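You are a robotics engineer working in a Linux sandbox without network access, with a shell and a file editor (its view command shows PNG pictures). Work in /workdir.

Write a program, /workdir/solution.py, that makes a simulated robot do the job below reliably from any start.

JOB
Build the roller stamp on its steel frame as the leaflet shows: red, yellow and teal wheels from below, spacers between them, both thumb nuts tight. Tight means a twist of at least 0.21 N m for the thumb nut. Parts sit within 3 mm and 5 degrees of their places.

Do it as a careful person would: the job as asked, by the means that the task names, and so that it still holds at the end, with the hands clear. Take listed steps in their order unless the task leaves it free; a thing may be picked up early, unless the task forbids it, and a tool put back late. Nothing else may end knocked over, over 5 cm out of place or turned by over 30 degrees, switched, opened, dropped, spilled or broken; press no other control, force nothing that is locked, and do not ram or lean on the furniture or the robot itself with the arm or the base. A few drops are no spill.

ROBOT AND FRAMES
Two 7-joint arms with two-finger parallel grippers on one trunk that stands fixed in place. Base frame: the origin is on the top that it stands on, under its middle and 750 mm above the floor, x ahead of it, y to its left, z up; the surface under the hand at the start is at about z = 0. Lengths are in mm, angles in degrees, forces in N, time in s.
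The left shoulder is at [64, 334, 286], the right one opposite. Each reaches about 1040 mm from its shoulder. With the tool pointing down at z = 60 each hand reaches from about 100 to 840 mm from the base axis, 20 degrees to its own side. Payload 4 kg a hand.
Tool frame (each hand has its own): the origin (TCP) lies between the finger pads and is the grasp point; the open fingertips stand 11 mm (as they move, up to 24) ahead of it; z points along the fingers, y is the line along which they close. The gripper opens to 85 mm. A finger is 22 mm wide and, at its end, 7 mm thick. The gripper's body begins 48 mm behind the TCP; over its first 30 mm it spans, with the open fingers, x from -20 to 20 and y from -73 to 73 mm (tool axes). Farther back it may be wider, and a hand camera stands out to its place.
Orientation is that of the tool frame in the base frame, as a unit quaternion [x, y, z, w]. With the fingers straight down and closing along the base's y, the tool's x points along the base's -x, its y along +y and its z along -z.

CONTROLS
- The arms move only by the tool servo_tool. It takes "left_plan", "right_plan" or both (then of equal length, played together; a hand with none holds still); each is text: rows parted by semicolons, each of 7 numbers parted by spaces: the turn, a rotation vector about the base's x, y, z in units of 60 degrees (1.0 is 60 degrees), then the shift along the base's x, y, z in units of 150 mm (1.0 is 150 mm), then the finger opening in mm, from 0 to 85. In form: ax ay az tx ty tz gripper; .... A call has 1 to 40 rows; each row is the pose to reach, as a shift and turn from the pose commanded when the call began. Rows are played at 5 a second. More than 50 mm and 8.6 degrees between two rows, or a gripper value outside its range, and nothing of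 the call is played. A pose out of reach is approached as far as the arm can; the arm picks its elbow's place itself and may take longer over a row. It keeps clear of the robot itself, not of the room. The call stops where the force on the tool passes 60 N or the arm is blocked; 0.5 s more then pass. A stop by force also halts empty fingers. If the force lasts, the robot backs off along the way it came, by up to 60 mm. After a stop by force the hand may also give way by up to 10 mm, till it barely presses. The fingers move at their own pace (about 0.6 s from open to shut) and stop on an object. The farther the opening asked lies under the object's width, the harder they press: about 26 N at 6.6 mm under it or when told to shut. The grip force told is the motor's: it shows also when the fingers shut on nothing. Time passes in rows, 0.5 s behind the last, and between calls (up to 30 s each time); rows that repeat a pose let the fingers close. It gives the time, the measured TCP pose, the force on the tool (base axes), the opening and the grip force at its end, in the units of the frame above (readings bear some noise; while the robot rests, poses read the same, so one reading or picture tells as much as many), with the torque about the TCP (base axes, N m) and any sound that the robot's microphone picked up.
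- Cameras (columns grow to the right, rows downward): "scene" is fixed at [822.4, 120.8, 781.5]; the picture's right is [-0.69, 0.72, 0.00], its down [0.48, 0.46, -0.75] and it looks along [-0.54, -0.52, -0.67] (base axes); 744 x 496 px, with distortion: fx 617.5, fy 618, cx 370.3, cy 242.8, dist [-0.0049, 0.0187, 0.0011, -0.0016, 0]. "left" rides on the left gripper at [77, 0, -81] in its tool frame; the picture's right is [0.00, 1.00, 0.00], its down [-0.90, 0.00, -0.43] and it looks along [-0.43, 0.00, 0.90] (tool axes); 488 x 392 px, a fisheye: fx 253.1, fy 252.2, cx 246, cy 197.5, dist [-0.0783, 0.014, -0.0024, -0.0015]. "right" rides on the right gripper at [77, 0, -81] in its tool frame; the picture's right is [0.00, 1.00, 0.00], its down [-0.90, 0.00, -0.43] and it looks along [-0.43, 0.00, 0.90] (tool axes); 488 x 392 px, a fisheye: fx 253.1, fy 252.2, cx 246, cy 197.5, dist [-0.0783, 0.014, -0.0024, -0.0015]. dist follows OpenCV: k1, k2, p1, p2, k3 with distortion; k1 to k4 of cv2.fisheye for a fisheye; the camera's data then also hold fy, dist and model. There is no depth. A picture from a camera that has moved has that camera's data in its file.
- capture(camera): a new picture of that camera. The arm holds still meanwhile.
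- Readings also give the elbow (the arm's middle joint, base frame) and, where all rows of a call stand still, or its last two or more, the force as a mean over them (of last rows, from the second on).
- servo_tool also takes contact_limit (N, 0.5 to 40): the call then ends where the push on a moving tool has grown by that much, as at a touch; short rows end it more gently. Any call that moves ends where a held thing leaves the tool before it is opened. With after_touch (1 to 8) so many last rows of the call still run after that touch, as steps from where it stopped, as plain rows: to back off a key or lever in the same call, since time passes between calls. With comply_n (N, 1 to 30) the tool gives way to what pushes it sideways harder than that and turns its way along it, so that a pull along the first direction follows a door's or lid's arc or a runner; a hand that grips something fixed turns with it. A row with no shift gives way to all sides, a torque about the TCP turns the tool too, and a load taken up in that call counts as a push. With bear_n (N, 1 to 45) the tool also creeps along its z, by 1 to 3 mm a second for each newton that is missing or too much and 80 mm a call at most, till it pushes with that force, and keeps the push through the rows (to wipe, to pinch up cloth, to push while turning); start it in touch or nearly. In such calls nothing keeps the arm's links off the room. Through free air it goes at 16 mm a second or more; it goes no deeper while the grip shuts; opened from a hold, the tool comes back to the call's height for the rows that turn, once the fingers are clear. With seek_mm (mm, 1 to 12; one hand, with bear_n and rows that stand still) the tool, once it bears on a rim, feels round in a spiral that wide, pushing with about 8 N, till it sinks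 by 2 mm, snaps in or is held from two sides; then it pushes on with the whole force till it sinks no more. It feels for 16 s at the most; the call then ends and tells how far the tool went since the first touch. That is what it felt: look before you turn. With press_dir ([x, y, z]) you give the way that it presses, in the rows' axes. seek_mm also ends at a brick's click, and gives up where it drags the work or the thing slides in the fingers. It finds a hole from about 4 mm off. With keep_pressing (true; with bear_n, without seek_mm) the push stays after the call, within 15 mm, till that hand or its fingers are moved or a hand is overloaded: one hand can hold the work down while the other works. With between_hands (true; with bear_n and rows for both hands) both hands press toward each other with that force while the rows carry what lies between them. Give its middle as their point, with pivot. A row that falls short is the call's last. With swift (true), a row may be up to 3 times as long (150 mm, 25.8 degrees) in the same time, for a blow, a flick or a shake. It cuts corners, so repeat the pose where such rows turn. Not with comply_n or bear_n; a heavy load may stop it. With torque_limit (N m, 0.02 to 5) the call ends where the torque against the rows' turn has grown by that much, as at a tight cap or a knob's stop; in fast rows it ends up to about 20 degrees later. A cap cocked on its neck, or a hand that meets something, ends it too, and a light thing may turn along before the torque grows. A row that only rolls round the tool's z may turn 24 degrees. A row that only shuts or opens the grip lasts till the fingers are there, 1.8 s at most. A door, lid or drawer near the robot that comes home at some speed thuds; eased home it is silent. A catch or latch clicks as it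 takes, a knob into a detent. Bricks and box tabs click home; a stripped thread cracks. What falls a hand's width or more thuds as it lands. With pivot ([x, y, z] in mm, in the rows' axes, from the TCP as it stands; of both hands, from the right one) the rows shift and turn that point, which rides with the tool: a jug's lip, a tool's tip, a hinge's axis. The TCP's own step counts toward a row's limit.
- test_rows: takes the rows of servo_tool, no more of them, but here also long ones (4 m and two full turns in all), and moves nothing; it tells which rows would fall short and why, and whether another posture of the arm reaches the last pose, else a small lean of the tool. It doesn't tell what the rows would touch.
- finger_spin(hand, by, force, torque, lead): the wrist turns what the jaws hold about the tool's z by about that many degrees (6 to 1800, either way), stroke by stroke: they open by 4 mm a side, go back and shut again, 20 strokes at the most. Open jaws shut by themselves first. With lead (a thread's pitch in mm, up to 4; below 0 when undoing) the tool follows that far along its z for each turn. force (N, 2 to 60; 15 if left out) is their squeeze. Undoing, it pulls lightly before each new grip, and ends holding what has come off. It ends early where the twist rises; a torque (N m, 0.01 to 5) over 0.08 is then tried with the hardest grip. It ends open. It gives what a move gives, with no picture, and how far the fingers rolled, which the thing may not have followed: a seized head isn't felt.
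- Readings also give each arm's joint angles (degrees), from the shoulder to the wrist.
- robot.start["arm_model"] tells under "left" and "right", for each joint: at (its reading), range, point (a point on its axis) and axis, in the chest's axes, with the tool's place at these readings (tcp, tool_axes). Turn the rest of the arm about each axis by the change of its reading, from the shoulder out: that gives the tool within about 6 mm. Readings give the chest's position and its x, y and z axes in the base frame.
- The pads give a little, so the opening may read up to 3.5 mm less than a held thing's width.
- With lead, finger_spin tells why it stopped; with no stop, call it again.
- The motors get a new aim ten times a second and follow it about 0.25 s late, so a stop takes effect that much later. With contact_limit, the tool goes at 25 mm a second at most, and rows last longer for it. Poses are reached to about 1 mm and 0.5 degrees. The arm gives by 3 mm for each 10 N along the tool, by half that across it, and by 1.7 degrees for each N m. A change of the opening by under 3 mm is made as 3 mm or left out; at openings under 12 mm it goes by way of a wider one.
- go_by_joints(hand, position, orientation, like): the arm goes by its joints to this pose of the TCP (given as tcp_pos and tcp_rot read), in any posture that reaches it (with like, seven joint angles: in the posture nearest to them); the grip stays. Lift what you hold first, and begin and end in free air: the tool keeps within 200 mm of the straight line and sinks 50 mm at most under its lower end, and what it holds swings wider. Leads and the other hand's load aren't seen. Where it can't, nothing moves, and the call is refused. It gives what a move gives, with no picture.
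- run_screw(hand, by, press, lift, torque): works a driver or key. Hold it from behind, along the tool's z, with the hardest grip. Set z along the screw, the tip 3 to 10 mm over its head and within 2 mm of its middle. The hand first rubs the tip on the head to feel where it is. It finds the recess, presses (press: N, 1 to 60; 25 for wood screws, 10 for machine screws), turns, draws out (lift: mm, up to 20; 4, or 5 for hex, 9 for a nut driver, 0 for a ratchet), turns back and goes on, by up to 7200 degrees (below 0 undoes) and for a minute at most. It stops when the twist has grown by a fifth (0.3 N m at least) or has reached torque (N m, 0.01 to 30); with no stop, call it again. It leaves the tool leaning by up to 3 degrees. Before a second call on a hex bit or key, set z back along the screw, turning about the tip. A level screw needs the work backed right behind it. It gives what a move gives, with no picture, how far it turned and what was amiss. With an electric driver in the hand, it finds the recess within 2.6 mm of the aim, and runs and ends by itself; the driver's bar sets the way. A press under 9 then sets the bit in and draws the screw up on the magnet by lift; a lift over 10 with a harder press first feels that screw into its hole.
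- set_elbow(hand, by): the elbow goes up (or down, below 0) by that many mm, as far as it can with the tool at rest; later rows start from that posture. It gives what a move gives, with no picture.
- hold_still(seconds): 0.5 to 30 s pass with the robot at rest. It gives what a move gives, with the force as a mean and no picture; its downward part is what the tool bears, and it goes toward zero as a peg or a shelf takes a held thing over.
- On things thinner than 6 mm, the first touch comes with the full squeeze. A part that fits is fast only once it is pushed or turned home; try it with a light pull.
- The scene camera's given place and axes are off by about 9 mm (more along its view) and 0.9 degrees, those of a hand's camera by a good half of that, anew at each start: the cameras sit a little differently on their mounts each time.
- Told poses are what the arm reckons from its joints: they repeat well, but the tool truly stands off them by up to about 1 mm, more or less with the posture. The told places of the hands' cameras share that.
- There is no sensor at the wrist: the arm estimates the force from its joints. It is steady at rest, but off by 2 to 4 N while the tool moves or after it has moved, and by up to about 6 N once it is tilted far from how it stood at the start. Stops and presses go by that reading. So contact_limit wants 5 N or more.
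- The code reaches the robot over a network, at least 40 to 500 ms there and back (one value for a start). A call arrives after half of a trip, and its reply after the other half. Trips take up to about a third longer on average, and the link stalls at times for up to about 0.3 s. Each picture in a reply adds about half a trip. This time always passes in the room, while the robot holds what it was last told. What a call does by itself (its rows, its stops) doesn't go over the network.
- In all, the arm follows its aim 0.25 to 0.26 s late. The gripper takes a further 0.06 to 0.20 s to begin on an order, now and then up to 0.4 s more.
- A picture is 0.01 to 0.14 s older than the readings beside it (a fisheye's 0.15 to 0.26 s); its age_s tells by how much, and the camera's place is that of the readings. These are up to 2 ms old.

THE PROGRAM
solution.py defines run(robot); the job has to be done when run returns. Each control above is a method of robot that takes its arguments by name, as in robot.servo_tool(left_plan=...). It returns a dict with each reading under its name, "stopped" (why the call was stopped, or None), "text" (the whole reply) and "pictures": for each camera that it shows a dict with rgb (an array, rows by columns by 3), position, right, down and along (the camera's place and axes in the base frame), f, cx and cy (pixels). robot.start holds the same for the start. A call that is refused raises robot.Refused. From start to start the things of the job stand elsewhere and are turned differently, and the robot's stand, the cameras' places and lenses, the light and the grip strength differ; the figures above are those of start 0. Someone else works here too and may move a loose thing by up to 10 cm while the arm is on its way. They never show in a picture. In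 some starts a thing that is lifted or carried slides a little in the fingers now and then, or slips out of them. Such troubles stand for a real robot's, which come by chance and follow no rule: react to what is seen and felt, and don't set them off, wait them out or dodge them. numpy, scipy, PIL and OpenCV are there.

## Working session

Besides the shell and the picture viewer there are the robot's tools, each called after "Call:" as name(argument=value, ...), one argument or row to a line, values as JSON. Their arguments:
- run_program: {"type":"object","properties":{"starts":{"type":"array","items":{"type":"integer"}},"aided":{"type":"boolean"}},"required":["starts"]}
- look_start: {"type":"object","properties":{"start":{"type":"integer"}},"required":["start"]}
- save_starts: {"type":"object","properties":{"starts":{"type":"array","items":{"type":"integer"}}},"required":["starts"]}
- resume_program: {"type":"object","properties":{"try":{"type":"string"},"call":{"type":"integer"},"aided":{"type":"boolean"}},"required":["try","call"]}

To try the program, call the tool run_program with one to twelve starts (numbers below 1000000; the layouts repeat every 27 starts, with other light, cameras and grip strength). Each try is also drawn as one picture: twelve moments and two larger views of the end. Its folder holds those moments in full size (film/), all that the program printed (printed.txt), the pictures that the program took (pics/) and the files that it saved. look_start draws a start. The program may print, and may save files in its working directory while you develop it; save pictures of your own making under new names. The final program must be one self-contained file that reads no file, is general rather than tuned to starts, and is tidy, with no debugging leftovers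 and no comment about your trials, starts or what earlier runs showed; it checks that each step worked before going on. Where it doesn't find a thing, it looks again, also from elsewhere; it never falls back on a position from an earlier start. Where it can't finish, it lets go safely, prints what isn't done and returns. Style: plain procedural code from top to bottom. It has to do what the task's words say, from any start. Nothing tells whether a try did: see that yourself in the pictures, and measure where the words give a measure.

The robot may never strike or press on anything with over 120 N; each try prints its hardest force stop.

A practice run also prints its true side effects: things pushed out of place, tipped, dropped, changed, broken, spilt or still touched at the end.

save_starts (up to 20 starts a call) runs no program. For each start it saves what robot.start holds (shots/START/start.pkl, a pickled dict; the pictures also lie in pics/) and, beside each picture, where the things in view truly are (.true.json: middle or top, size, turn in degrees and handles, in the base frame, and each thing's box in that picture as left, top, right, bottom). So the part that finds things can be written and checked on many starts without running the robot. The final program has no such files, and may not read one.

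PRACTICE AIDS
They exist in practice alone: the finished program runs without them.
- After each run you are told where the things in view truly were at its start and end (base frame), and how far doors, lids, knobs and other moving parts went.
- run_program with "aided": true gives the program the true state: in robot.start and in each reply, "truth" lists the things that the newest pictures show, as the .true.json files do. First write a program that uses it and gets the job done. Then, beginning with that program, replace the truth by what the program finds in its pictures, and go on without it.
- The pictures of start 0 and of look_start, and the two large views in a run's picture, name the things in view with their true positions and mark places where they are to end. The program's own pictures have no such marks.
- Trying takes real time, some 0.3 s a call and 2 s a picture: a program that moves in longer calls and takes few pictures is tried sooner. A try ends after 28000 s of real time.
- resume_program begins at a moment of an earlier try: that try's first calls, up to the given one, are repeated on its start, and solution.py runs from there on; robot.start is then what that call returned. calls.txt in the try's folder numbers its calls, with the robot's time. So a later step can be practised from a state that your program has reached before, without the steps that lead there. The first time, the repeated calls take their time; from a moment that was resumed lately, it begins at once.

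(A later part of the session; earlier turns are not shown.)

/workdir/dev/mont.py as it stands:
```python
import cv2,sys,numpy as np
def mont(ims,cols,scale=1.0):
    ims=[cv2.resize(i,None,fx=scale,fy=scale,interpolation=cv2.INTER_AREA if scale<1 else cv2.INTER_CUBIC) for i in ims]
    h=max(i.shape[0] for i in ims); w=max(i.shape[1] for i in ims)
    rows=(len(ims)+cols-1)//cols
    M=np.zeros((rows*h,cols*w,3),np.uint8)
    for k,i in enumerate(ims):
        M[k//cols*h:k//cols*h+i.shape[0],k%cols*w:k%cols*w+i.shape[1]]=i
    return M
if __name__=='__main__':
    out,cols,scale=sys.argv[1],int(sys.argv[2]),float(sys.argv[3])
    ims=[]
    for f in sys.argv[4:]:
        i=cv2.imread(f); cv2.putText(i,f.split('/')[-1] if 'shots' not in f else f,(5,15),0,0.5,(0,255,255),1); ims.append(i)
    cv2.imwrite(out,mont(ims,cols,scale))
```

View /workdir/dev/m1.png

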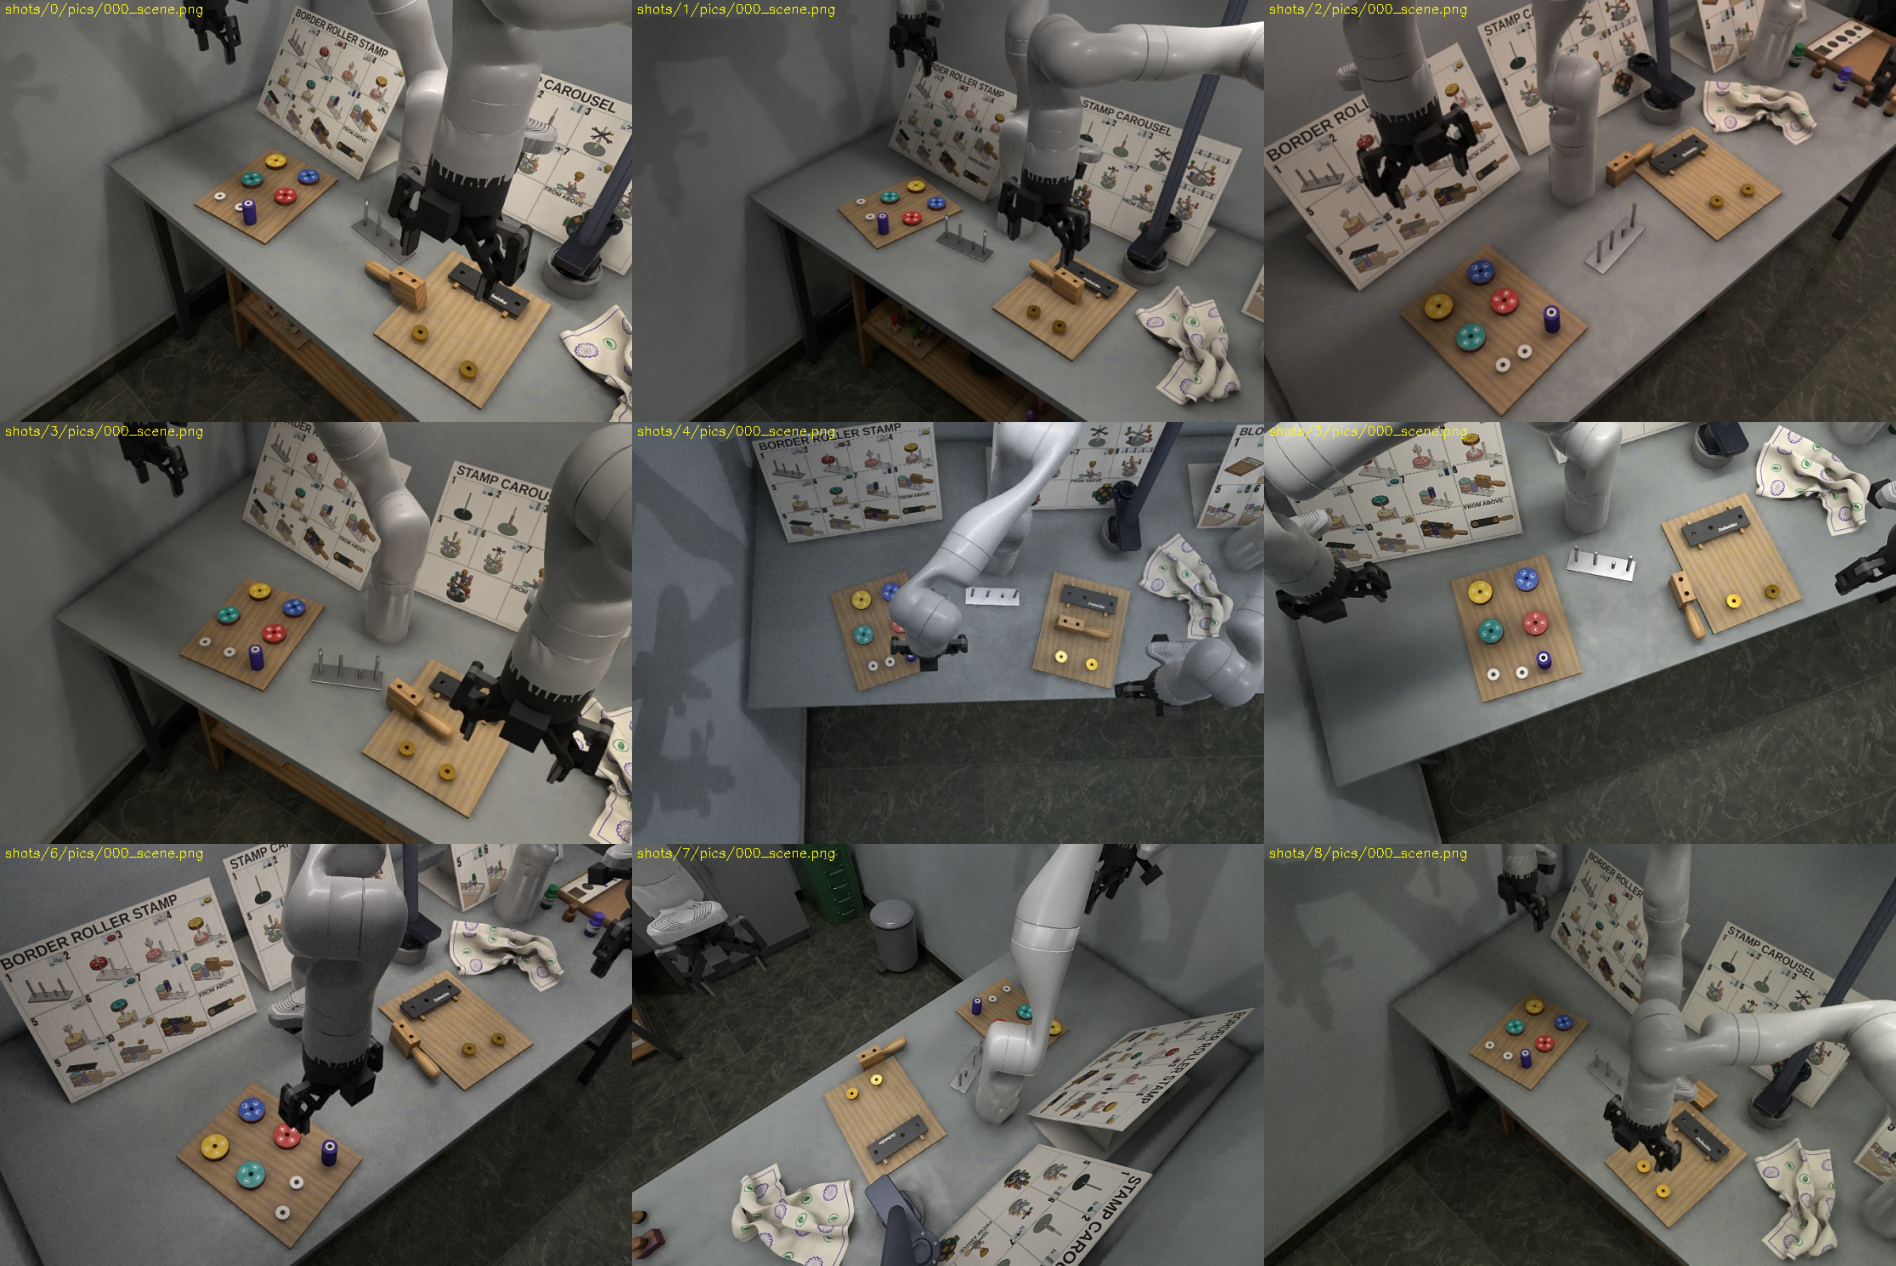

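View /workdir/dev/m2.png

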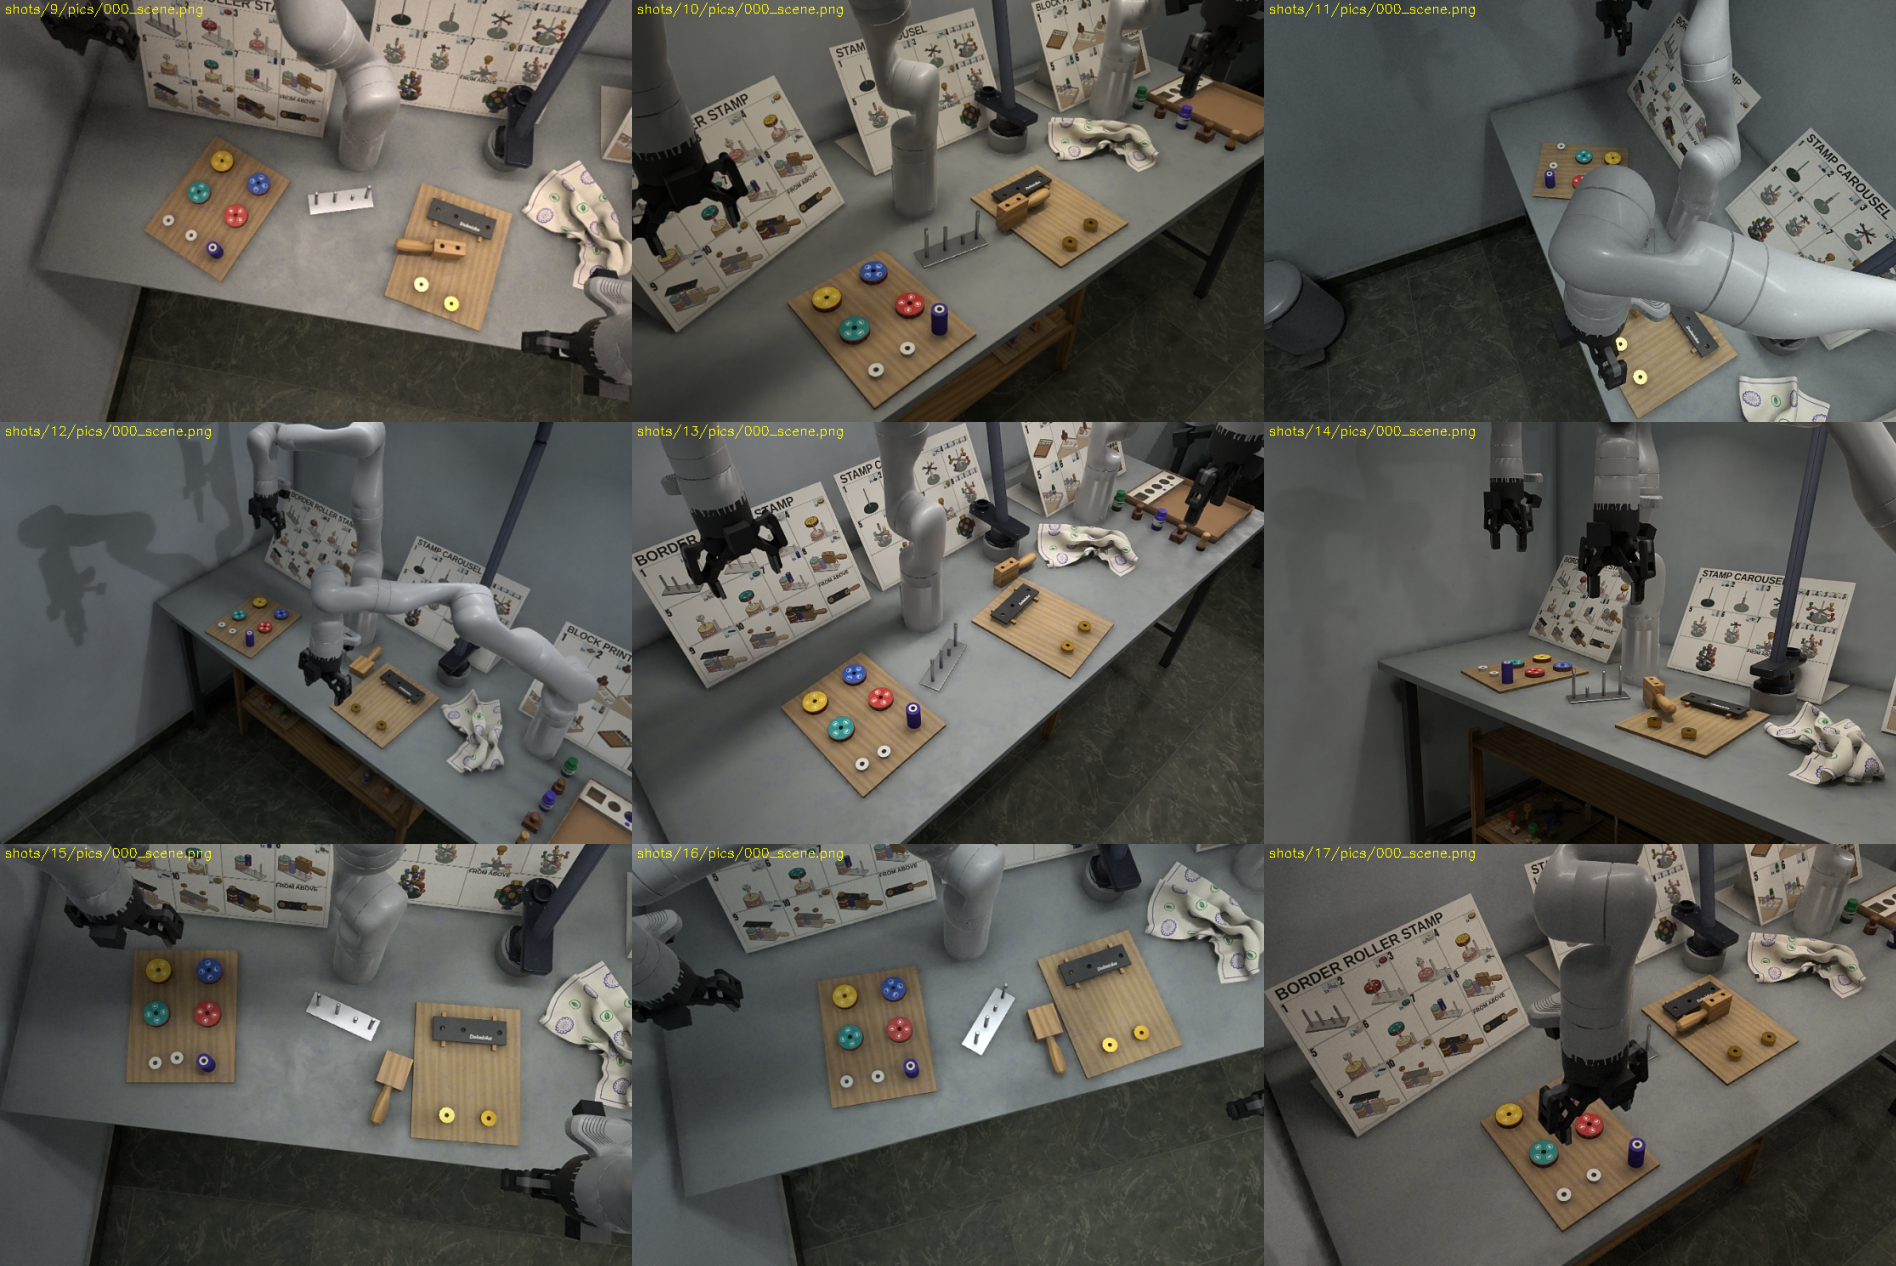

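View /workdir/dev/m3.png

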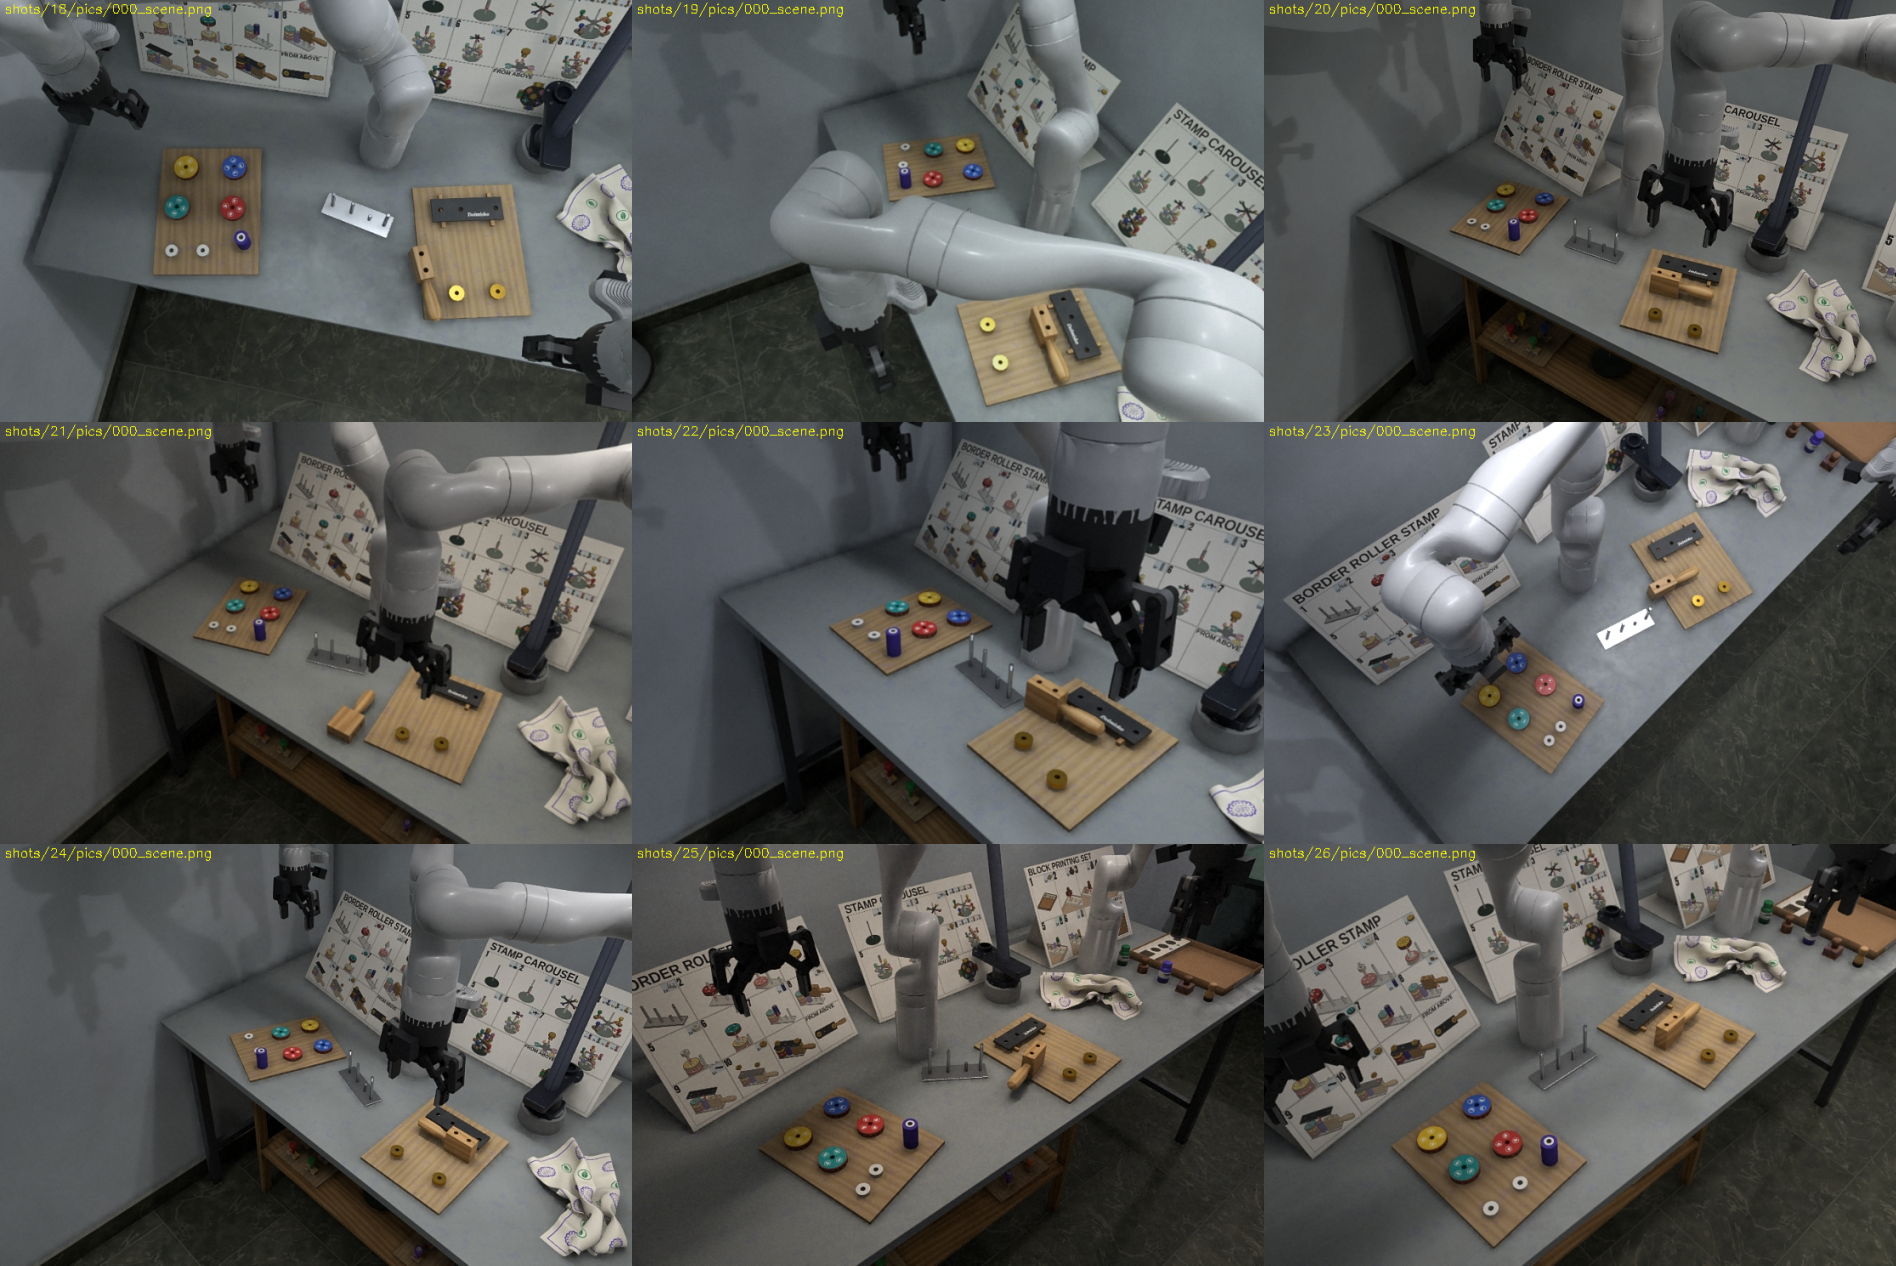

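```bash
cd /workdir; cat > dev/base.py <<'E'
import numpy as np, cv2, os, time
from scipy.spatial.transform import Rotation as Rot, Slerp
ST={}
def note(r):
    ST['r']=r
    return r
def pose(h):
    r=ST['r']; return np.array(r[h+'_tcp_pos'],float), Rot.from_quat(r[h+'_tcp_rot'])
def down(yaw=0,pitch=0):
    return Rot.from_euler('z',yaw,degrees=True)*Rot.from_euler('y',pitch,degrees=True)*Rot.from_quat([0,1,0,0])
def rows(p0,R0,p1,R1,g,step=45,ang=8):
    rv=(R1*R0.inv()).as_rotvec(degrees=True); d=np.array(p1)-p0
    n=int(max(1,np.ceil(np.linalg.norm(d)/step),np.ceil(np.linalg.norm(rv)/ang)))
    return ';'.join(' '.join('%.5f'%v for v in [*(rv*k/n/60),*(d*k/n/150),g]) for k in range(1,n+1))
def move(robot,h,p,R,g=85,**kw):
    p0,R0=pose(h)
    r=note(robot.servo_tool(**{h+'_plan':rows(p0,R0,p,R,g)},**kw))
    print(h,'->',np.round(p,1),r[h+'_tcp_pos'],r[h+'_joint angles'],r['stopped'],r['time_s'],list(r.get('pictures',{}).keys()))
    return r
E
cat dev/base.py > solution.py; cat >> solution.py <<'E'
def run(robot):
    note(robot.start)
    print(os.getcwd(), os.listdir('.'), os.path.exists('/workdir/dev'))
    r=move(robot,'right',[250,-690,300],down(90))
    print(r['text']); print(r.keys())
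    r=move(robot,'right',[250,-690,300],down(170))
    print(r['text'])
    for y in (-800,-690,-580):
      for z in (170,90):
        r=move(robot,'right',[40,y,z],down(174,-40))
        print(r['text'])
        r=robot.capture(camera='right')
    print(r['text']); print(r.keys())
E
```

```text
(no output)
```

Call:
run_program(
  starts=[0],
)

```text
start 0: the program ran to its end; ended at 20 s after 14 calls; force stops 0; side effects: none; picture: runs/003_start0/film.png
truly, at the start (base frame, mm): roller frame middle [168.0, -327.0, 39.0], turned 84.0 degrees; red pattern wheel middle [224.0, -563.0, 14.0], turned -7.0 degrees; yellow pattern wheel middle [150.0, -674.0, 14.0], turned 68.0 degrees; teal pattern wheel middle [238.0, -662.0, 14.0], turned 18.0 degrees; spacer middle [327.0, -668.0, 13.0], turned -82.0 degrees; spacer middle [319.0, -607.0, 13.0], turned -82.0 degrees; ink roller middle [329.0, -562.0, 35.0], turned 26.0 degrees; roller handle middle [257.0, -232.0, 27.0], turned -97.0 degrees; cheek plate middle [145.0, -95.0, 20.0], turned 92.0 degrees; thumb nut middle [315.0, -128.0, 15.0], turned -88.0 degrees; thumb nut middle [318.0, -29.0, 15.0], turned 2.0 degrees; wheel board middle [231.0, -613.0, 4.0], turned 98.0 degrees; leaflet middle [-63.0, -690.0, 133.0], turned 84.0 degrees; blue pattern wheel middle [137.0, -575.0, 14.0], turned 18.0 degrees; handle board middle [225.0, -91.0, 9.0], turned 92.0 degrees
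truly, at the end (base frame, mm): roller frame middle [168.0, -327.0, 39.0], turned 84.0 degrees; red pattern wheel middle [224.0, -563.0, 14.0], turned -7.0 degrees; yellow pattern wheel middle [150.0, -674.0, 14.0], turned 68.0 degrees; teal pattern wheel middle [238.0, -662.0, 14.0], turned 18.0 degrees; spacer middle [327.0, -668.0, 13.0], turned -82.0 degrees; spacer middle [319.0, -607.0, 13.0], turned -82.0 degrees; ink roller middle [329.0, -562.0, 35.0], turned 26.0 degrees; roller handle middle [257.0, -232.0, 27.0], turned -97.0 degrees; cheek plate middle [145.0, -95.0, 20.0], turned 92.0 degrees; thumb nut middle [315.0, -128.0, 15.0], turned -88.0 degrees; thumb nut middle [318.0, -29.0, 15.0], turned 2.0 degrees; blue pattern wheel middle [137.0, -575.0, 14.0], turned 18.0 degrees; leaflet middle [-63.0, -690.0, 133.0], turned 84.0 degrees; wheel board middle [231.0, -613.0, 4.0], turned 98.0 degrees; handle board middle [225.0, -91.0, 9.0], turned 92.0 degrees
4, 31.5] None 14.8 []
time_s: 14.8
left_tcp_pos: [457.3, -48.9, 363.7]
left_tcp_rot: [0.0, 1.0, 0.0, 0.0]
left_force: [-0.4, -0.4, 0.4]
left_moment: [0.09, -0.03, -0.05]
left_width: 85.3
left_finger_force: 0.1
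left_joint angles: [44.8, 34.2, 3.0, 48.6, -1.7, 97.2, 137.5]
left_elbow: [232.1, 166.7, 633.9]
right_tcp_pos: [39.5, -691.0, 89.1]
right_tcp_rot: [0.938, -0.051, -0.342, -0.019]
right_force: [3.2, 1.4, 0.6]
right_moment: [-0.27, 0.28, 0.19]
right_width: 85.3
right_finger_force: 0.1
right_joint angles: [-61.2, 40.9, 5.9, 111.3, 36.9, 56.4, 31.5]
right_elbow: [188.0, -573.9, 603.1]
right joints allow a turn about the tool's z of: [310.0, -170.0]
chest position: [-0.2, -0.2, 285.6]
chest axes: [[1.0, 0.0, 0.0], [0.0, 1.0, 0.0], [0.0, 0.0, 1.0]]
right -> [  40 -580  170] [41.0, -579.3, 171.3] [-54.0, 21.8, 3.6, 126.3, 32.7, 63.1, 28.3] None 17.2 []
time_s: 17.2
left_tcp_pos: [457.4, -49.0, 363.3]
left_tcp_rot: [0.0, 1.0, 0.0, 0.0]
left_force: [-0.5, -0.3, 0.4]
left_moment: [0.07, -0.05, -0.09]
left_width: 85.3
left_finger_force: 0.1
left_joint angles: [44.8, 34.3, 3.0, 48.5, -1.7, 97.3, 137.5]
left_elbow: [232.1, 166.0, 633.0]
right_tcp_pos: [41.0, -579.3, 171.3]
right_tcp_rot: [0.939, -0.05, -0.339, -0.017]
right_force: [2.5, 2.0, 2.5]
right_moment: [-0.32, -0.02, 0.13]
right_width: 85.3
right_finger_force: 0.0
right_joint angles: [-54.0, 21.8, 3.6, 126.3, 32.7, 63.1, 28.3]
right_elbow: [147.1, -460.1, 676.0]
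right joints allow a turn about the tool's z of: [340.0, -200.0]
chest position: [-0.2, -0.2, 285.6]
chest axes: [[1.0, 0.0, 0.0], [0.0, 1.0, 0.0], [0.0, 0.0, 1.0]]
right -> [  40 -580   90] [39.0, -580.6, 88.9] [-52.7, 35.3, 5.8, 129.8, 37.6, 48.7, 18.8] None 19.2 []
time_s: 19.2
left_tcp_pos: [457.3, -48.9, 363.6]
left_tcp_rot: [0.0, 1.0, 0.0, 0.0]
left_force: [-0.6, 0.1, 0.2]
left_moment: [-0.02, -0.01, -0.19]
left_width: 85.3
left_finger_force: 0.0
left_joint angles: [44.8, 34.2, 3.0, 48.5, -1.7, 97.2, 137.5]
left_elbow: [232.0, 167.0, 634.0]
right_tcp_pos: [39.0, -580.6, 88.9]
right_tcp_rot: [0.938, -0.048, -0.343, -0.02]
right_force: [3.2, -0.1, 0.0]
right_moment: [0.08, 0.36, 0.24]
right_width: 85.3
right_finger_force: 0.1
right_joint angles: [-52.7, 35.3, 5.8, 129.8, 37.6, 48.7, 18.8]
right_elbow: [202.9, -527.0, 629.1]
right joints allow a turn about the tool's z of: [330.0, -210.0]
chest position: [-0.2, -0.2, 285.6]
chest axes: [[1.0, 0.0, 0.0], [0.0, 1.0, 0.0], [0.0, 0.0, 1.0]]
taken
dict_keys(['stopped', 'text', 'taken', 'pictures'])
```

```bash
cd /workdir; ls -R runs/003_start0; head -50 runs/003_start0/printed.txt; cat runs/003_start0/calls.txt; python3 dev/mont.py dev/m1.png 3 1.3 runs/003_start0/pics/*right.png
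```

```text
runs/003_start0:
calls.txt
film
film.png
pics
printed.txt
solution.py

runs/003_start0/film:
00_0s.png
01_0s.png
02_6s.png
03_6s.png
04_6s.png
05_13s.png
06_13s.png
07_19s.png
08_19s.png
09_19s.png
10_20s.png
11_20s.png

runs/003_start0/pics:
000_left.json
000_left.png
000_right.json
000_right.png
000_scene.json
000_scene.png
005_right.json
005_right.png
007_right.json
007_right.png
010_right.json
010_right.png
012_right.json
012_right.png
014_right.json
014_right.png
017_right.json
017_right.png
/workdir/runs/003_start0 ['.link', 'solution.py', 'printed.txt', 'pics'] True
right -> [ 250 -690  300] [249.9, -690.2, 300.4] [-57.1, 14.2, 6.8, 91.3, -1.8, 74.5, -25.8] None 3.1 []
time_s: 3.1
left_tcp_pos: [457.3, -49.0, 363.5]
left_tcp_rot: [0.0, 1.0, 0.0, 0.0]
left_force: [0.1, 0.0, 0.2]
left_moment: [-0.01, 0.03, 0.0]
left_width: 85.3
left_finger_force: 0.0
left_joint angles: [44.8, 34.3, 3.0, 48.5, -1.7, 97.3, 137.5]
left_elbow: [232.1, 167.1, 632.9]
right_tcp_pos: [249.9, -690.2, 300.4]
right_tcp_rot: [0.707, -0.707, 0.001, 0.0]
right_force: [-1.1, -1.3, -1.4]
right_moment: [0.13, -0.2, -0.09]
right_width: 85.3
right_finger_force: 0.1
right_joint angles: [-57.1, 14.2, 6.8, 91.3, -1.8, 74.5, -25.8]
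right_elbow: [111.9, -420.0, 693.9]
right joints allow a turn about the tool's z of: [160.0, -210.0]
chest position: [-0.2, -0.2, 285.6]
chest axes: [[1.0, 0.0, 0.0], [0.0, 1.0, 0.0], [0.0, 0.0, 1.0]]
dict_keys(['stopped', 'text', 'time_s', 'left_tcp_pos', 'left_tcp_rot', 'left_force', 'left_moment', 'left_width', 'left_finger_force', 'left_joint angles', 'left_elbow', 'right_tcp_pos', 'right_tcp_rot', 'right_force', 'right_moment', 'right_width', 'right_finger_force', 'right_joint angles', 'right_elbow', "right joints allow a turn about the tool's z of", 'chest position', 'chest axes', 'pictures'])
right -> [ 250 -690  300] [250.1, -689.7, 299.6] [-67.7, 14.5, -7.1, 91.3, 2.1, 74.2, 50.3] None 6.2 []
time_s: 6.2
left_tcp_pos: [457.3, -48.9, 363.5]
left_tcp_rot: [0.0, 1.0, 0.0, 0.0]
left_force: [0.1, 0.0, 0.3]
left_moment: [-0.01, 0.04, -0.01]
left_width: 85.3
left_finger_force: 0.0
left_joint angles: [44.8, 34.3, 3.0, 48.5, -1.7, 97.3, 137.5]
left_elbow: [232.1, 167.1, 632.9]
right_tcp_pos: [250.1, -689.7, 299.6]
right_tcp_rot: [0.996, -0.086, 0.0, 0.003]
right_force: [-0.5, -1.9, 0.6]
right_moment: [0.18, 0.04, -0.13]
right_width: 85.3
right_finger_force: 0.1
right_joint angles: [-67.7, 14.5, -7.1, 91.3, 2.1, 74.2, 50.3]
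right_elbow: [94.9, -428.0, 693.0]
right joints allow a turn about the tool's z of: [240.0, -130.0]
chest position: [-0.2, -0.2, 285.6]
chest axes: [[1.0, 0.0, 0.0], [0.0, 1.0, 0.0], [0.0, 0.0, 1.0]]
right -> [  40 -800  170] [39.6, -799.9, 170.2] [-67.0, 41.2, 5.5, 87.2, 33.7, 73.9, 49.4] None 8.6 []
time_s: 8.6
left_tcp_pos: [457.3, -49.0, 363.6]
left_tcp_rot: [0.0, 1.0, 0.0, 0.0]
left_force: [-0.3, -0.1, 0.2]
left_moment: [0.02, 0.02, 0.03]
1 3.1 s servo_tool
2 6.2 s servo_tool
3 8.6 s servo_tool
4 9.0 s capture
5 10.5 s servo_tool
6 10.9 s capture
7 12.8 s servo_tool
8 13.2 s capture
9 14.8 s servo_tool
10 15.3 s capture
11 17.2 s servo_tool
12 17.6 s capture
13 19.2 s servo_tool
14 19.6 s capture
```

View /workdir/dev/m1.png

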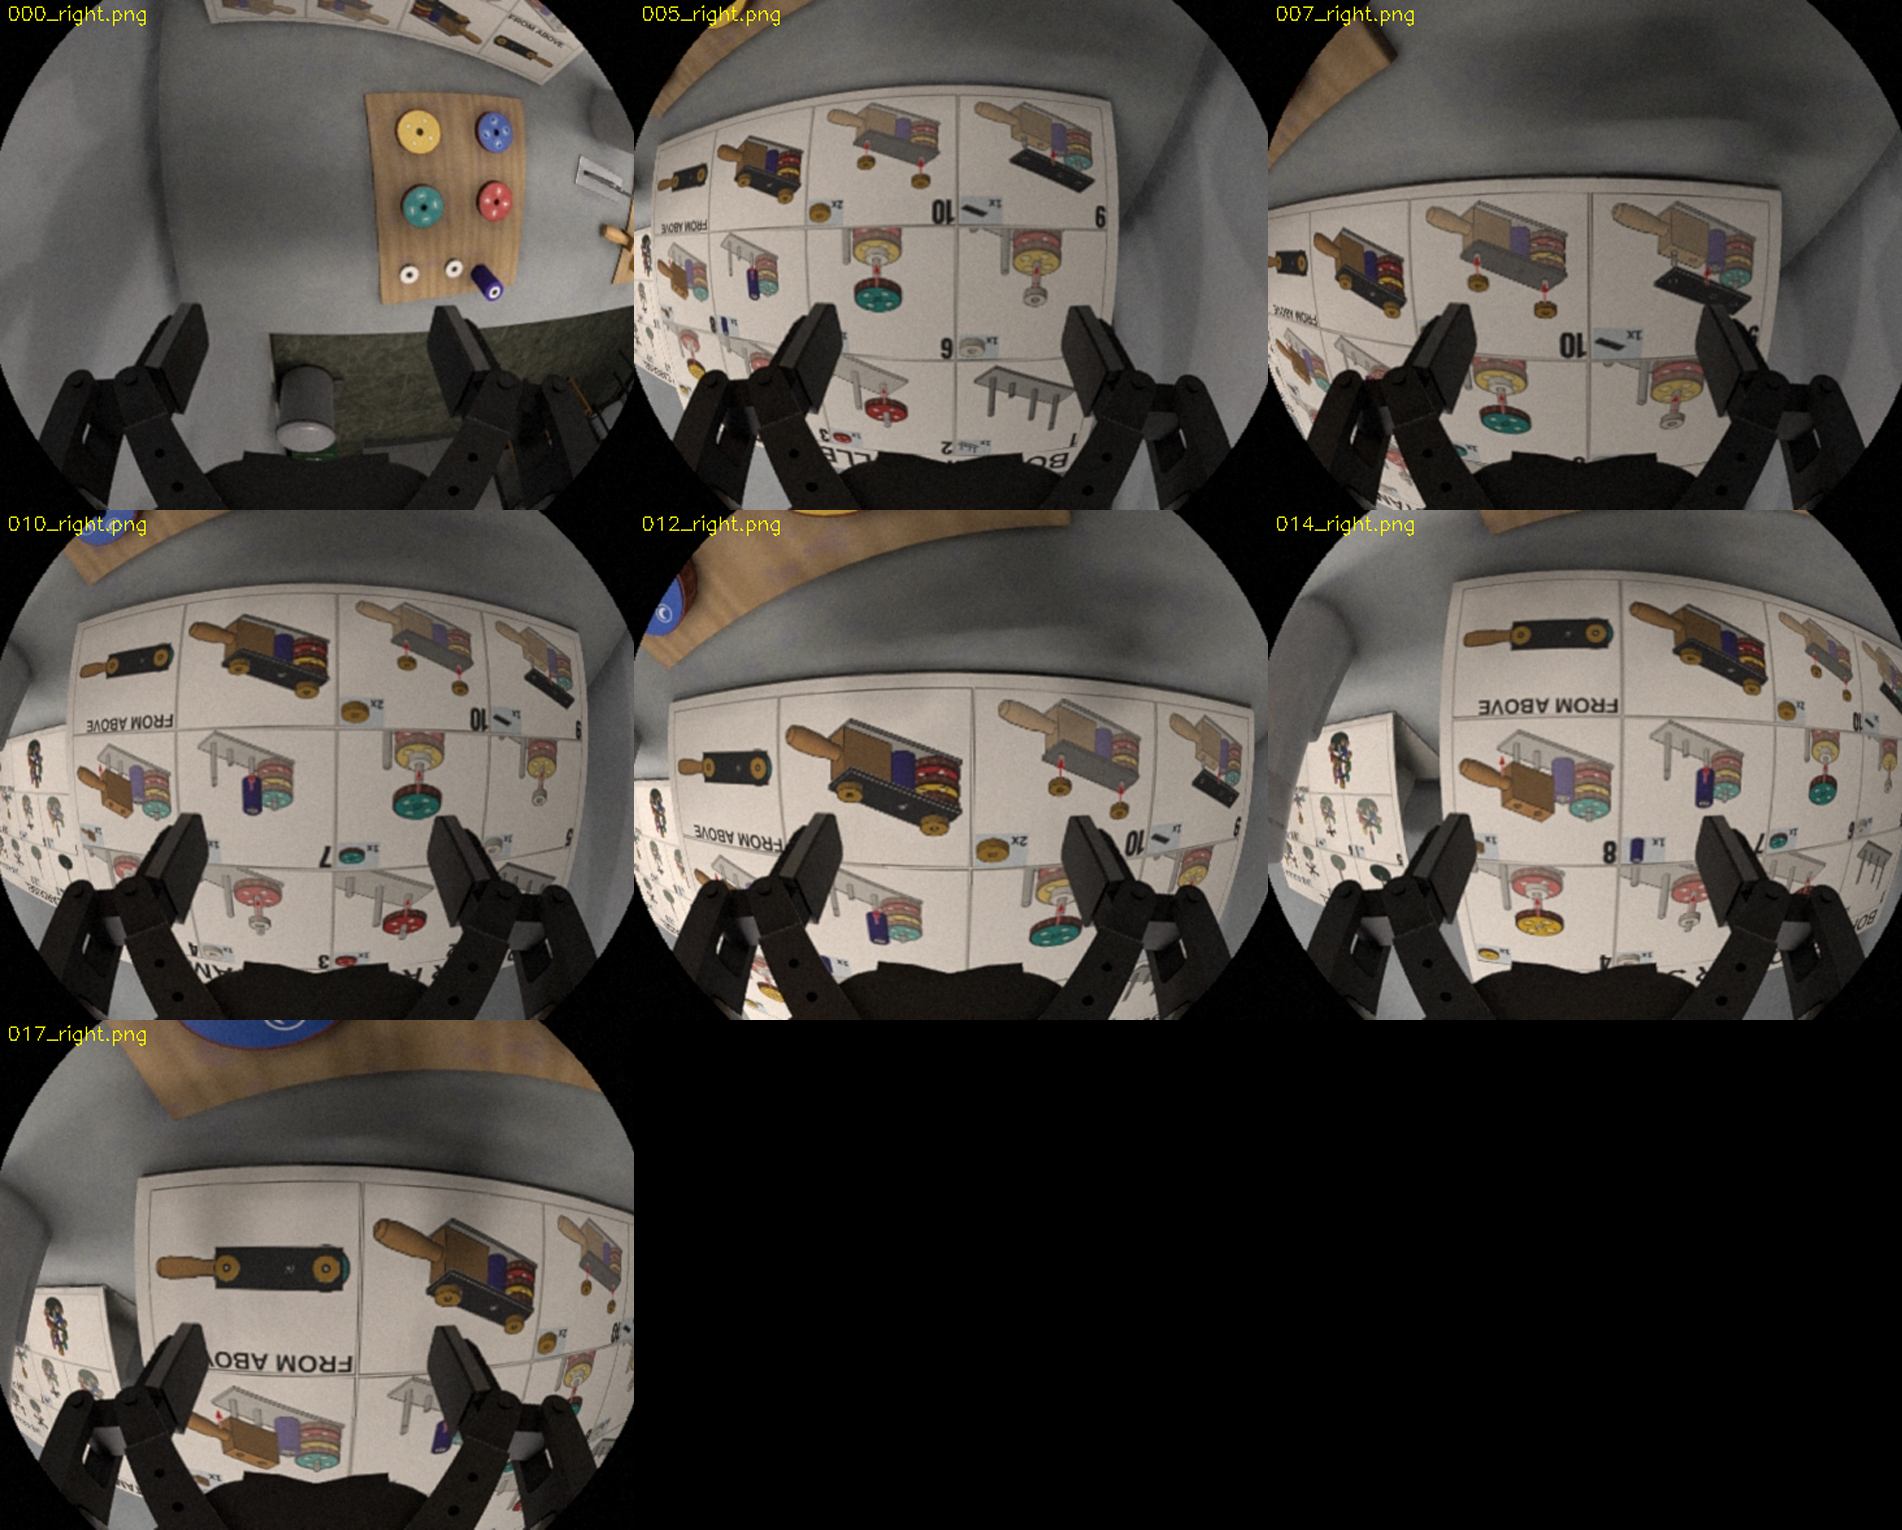

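View /workdir/runs/003_start0/film.png

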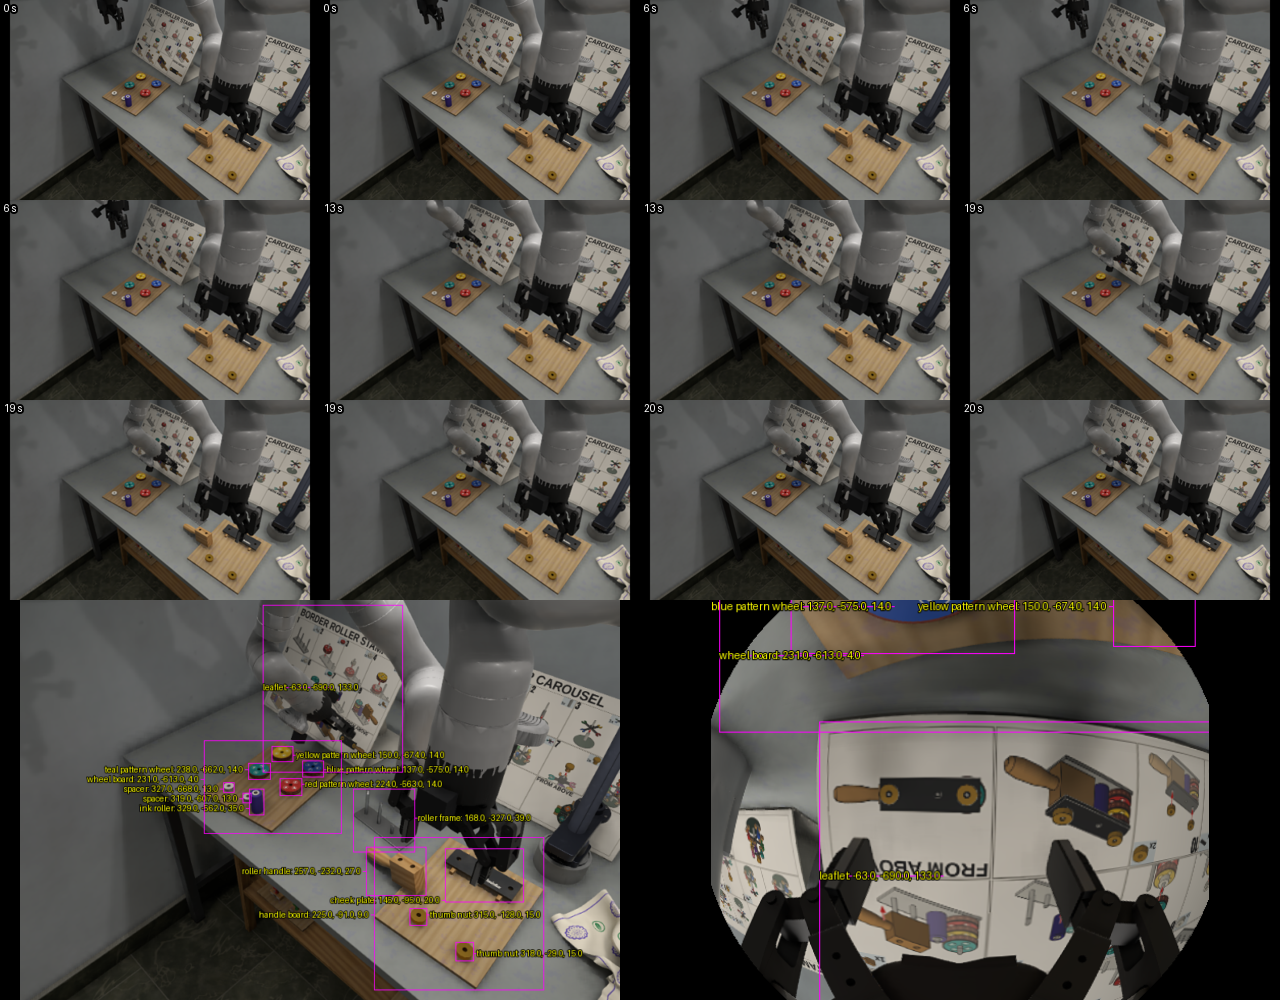

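```bash
cd /workdir; cat > dev/cam.py <<'E'
import numpy as np, cv2, json
def load(path):
    j=json.load(open(path.replace('.png','.json')))
    p={k:(np.array(v,float) if isinstance(v,list) else v) for k,v in j.items()}
    p['rgb']=cv2.imread(path)[:,:,::-1].copy()
    return p
def axes(p):
    M=np.array([p['right'],p['down'],p['along']]).T
    U,_,V=np.linalg.svd(M); return U@V
def project(p,X):
    c=(np.asarray(X,float)-p['position'])@axes(p)
    k=p['dist']
    if p['model']=='fisheye':
        r=np.hypot(c[...,0],c[...,1])+1e-12; t=np.arctan2(r,c[...,2])
        td=t*(1+k[0]*t**2+k[1]*t**4+k[2]*t**6+k[3]*t**8)
        x,y=c[...,0]/r*td,c[...,1]/r*td
    else:
        x,y=c[...,0]/c[...,2],c[...,1]/c[...,2]; r2=x*x+y*y; s=1+k[0]*r2+k[1]*r2*r2+k[4]*r2**3
        x,y=x*s+2*k[2]*x*y+k[3]*(r2+2*x*x), y*s+k[2]*(r2+2*y*y)+2*k[3]*x*y
    return np.stack([p['f']*x+p['cx'],p['fy']*y+p['cy']],-1)
def ray(p,uv):
    uv=np.asarray(uv,float); k=p['dist']
    x,y=(uv[...,0]-p['cx'])/p['f'],(uv[...,1]-p['cy'])/p['fy']
    if p['model']=='fisheye':
        td=np.hypot(x,y)+1e-12; t=td.copy()
        for _ in range(12): t=td/(1+k[0]*t**2+k[1]*t**4+k[2]*t**6+k[3]*t**8)
        c=np.stack([x/td*np.sin(t),y/td*np.sin(t),np.cos(t)],-1)
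    else:
        c=np.stack([x,y,np.ones_like(x)],-1); c/=np.linalg.norm(c,axis=-1,keepdims=True)
    return c@axes(p).T
def onplane(p,uv,z):
    d=ray(p,uv); return p['position']+d*((z-p['position'][2])/d[...,2])[...,None]
def plane_view(p,o,ex,ey,w,h,res):
    u,v=np.meshgrid((np.arange(int(w/res))+.5)*res-w/2,(np.arange(int(h/res))+.5)*res-h/2)
    X=np.array(o,float)+u[...,None]*np.array(ex,float)+v[...,None]*np.array(ey,float)
    m=project(p,X).astype(np.float32)
    return cv2.remap(p['rgb'],m[...,0],m[...,1],cv2.INTER_CUBIC)
E
python3 - <<'E'
import sys; sys.path.insert(0,'dev')
from cam import *; from mont import mont
a=np.radians(84); ex=np.array([np.cos(a),np.sin(a),0]); n=np.array([np.sin(a),-np.cos(a),0])
t=np.radians(20); ey=n*np.sin(t)-np.array([0,0,1])*np.cos(t)
o=np.array([-63,-690,133])+n*48
ims=[plane_view(load(f'runs/003_start0/pics/{k}_right.png'),o,ex,ey,440,300,0.46)[:,:,::-1] for k in ('005','010','014','017')]
cv2.imwrite('dev/m1.png',mont(ims,2))
for s in (9,15,16,18):
    p=load(f'shots/{s}/pics/000_scene.png')
    v=plane_view(p,[200,-300,0],[0,1,0],[1,0,0],1400,700,1.5)[:,:,::-1].copy()
    for x in range(-100,551,50): cv2.line(v,(0,int((x-200+350)/1.5)),(v.shape[1],int((x-200+350)/1.5)),(0,255,255) if x%100==0 else (0,120,120),1); cv2.putText(v,str(x),(0,int((x-200+350)/1.5)),0,.4,(0,0,255))
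    for y in range(-1000,401,100): cv2.line(v,(int((y+300+700)/1.5),0),(int((y+300+700)/1.5),v.shape[0]),(0,255,255),1); cv2.putText(v,str(y),(int((y+300+700)/1.5),10),0,.4,(0,0,255))
    ims.append(v)
cv2.imwrite('dev/m2.png',mont(ims[4:],2))
E
```

```text
(no output)
```

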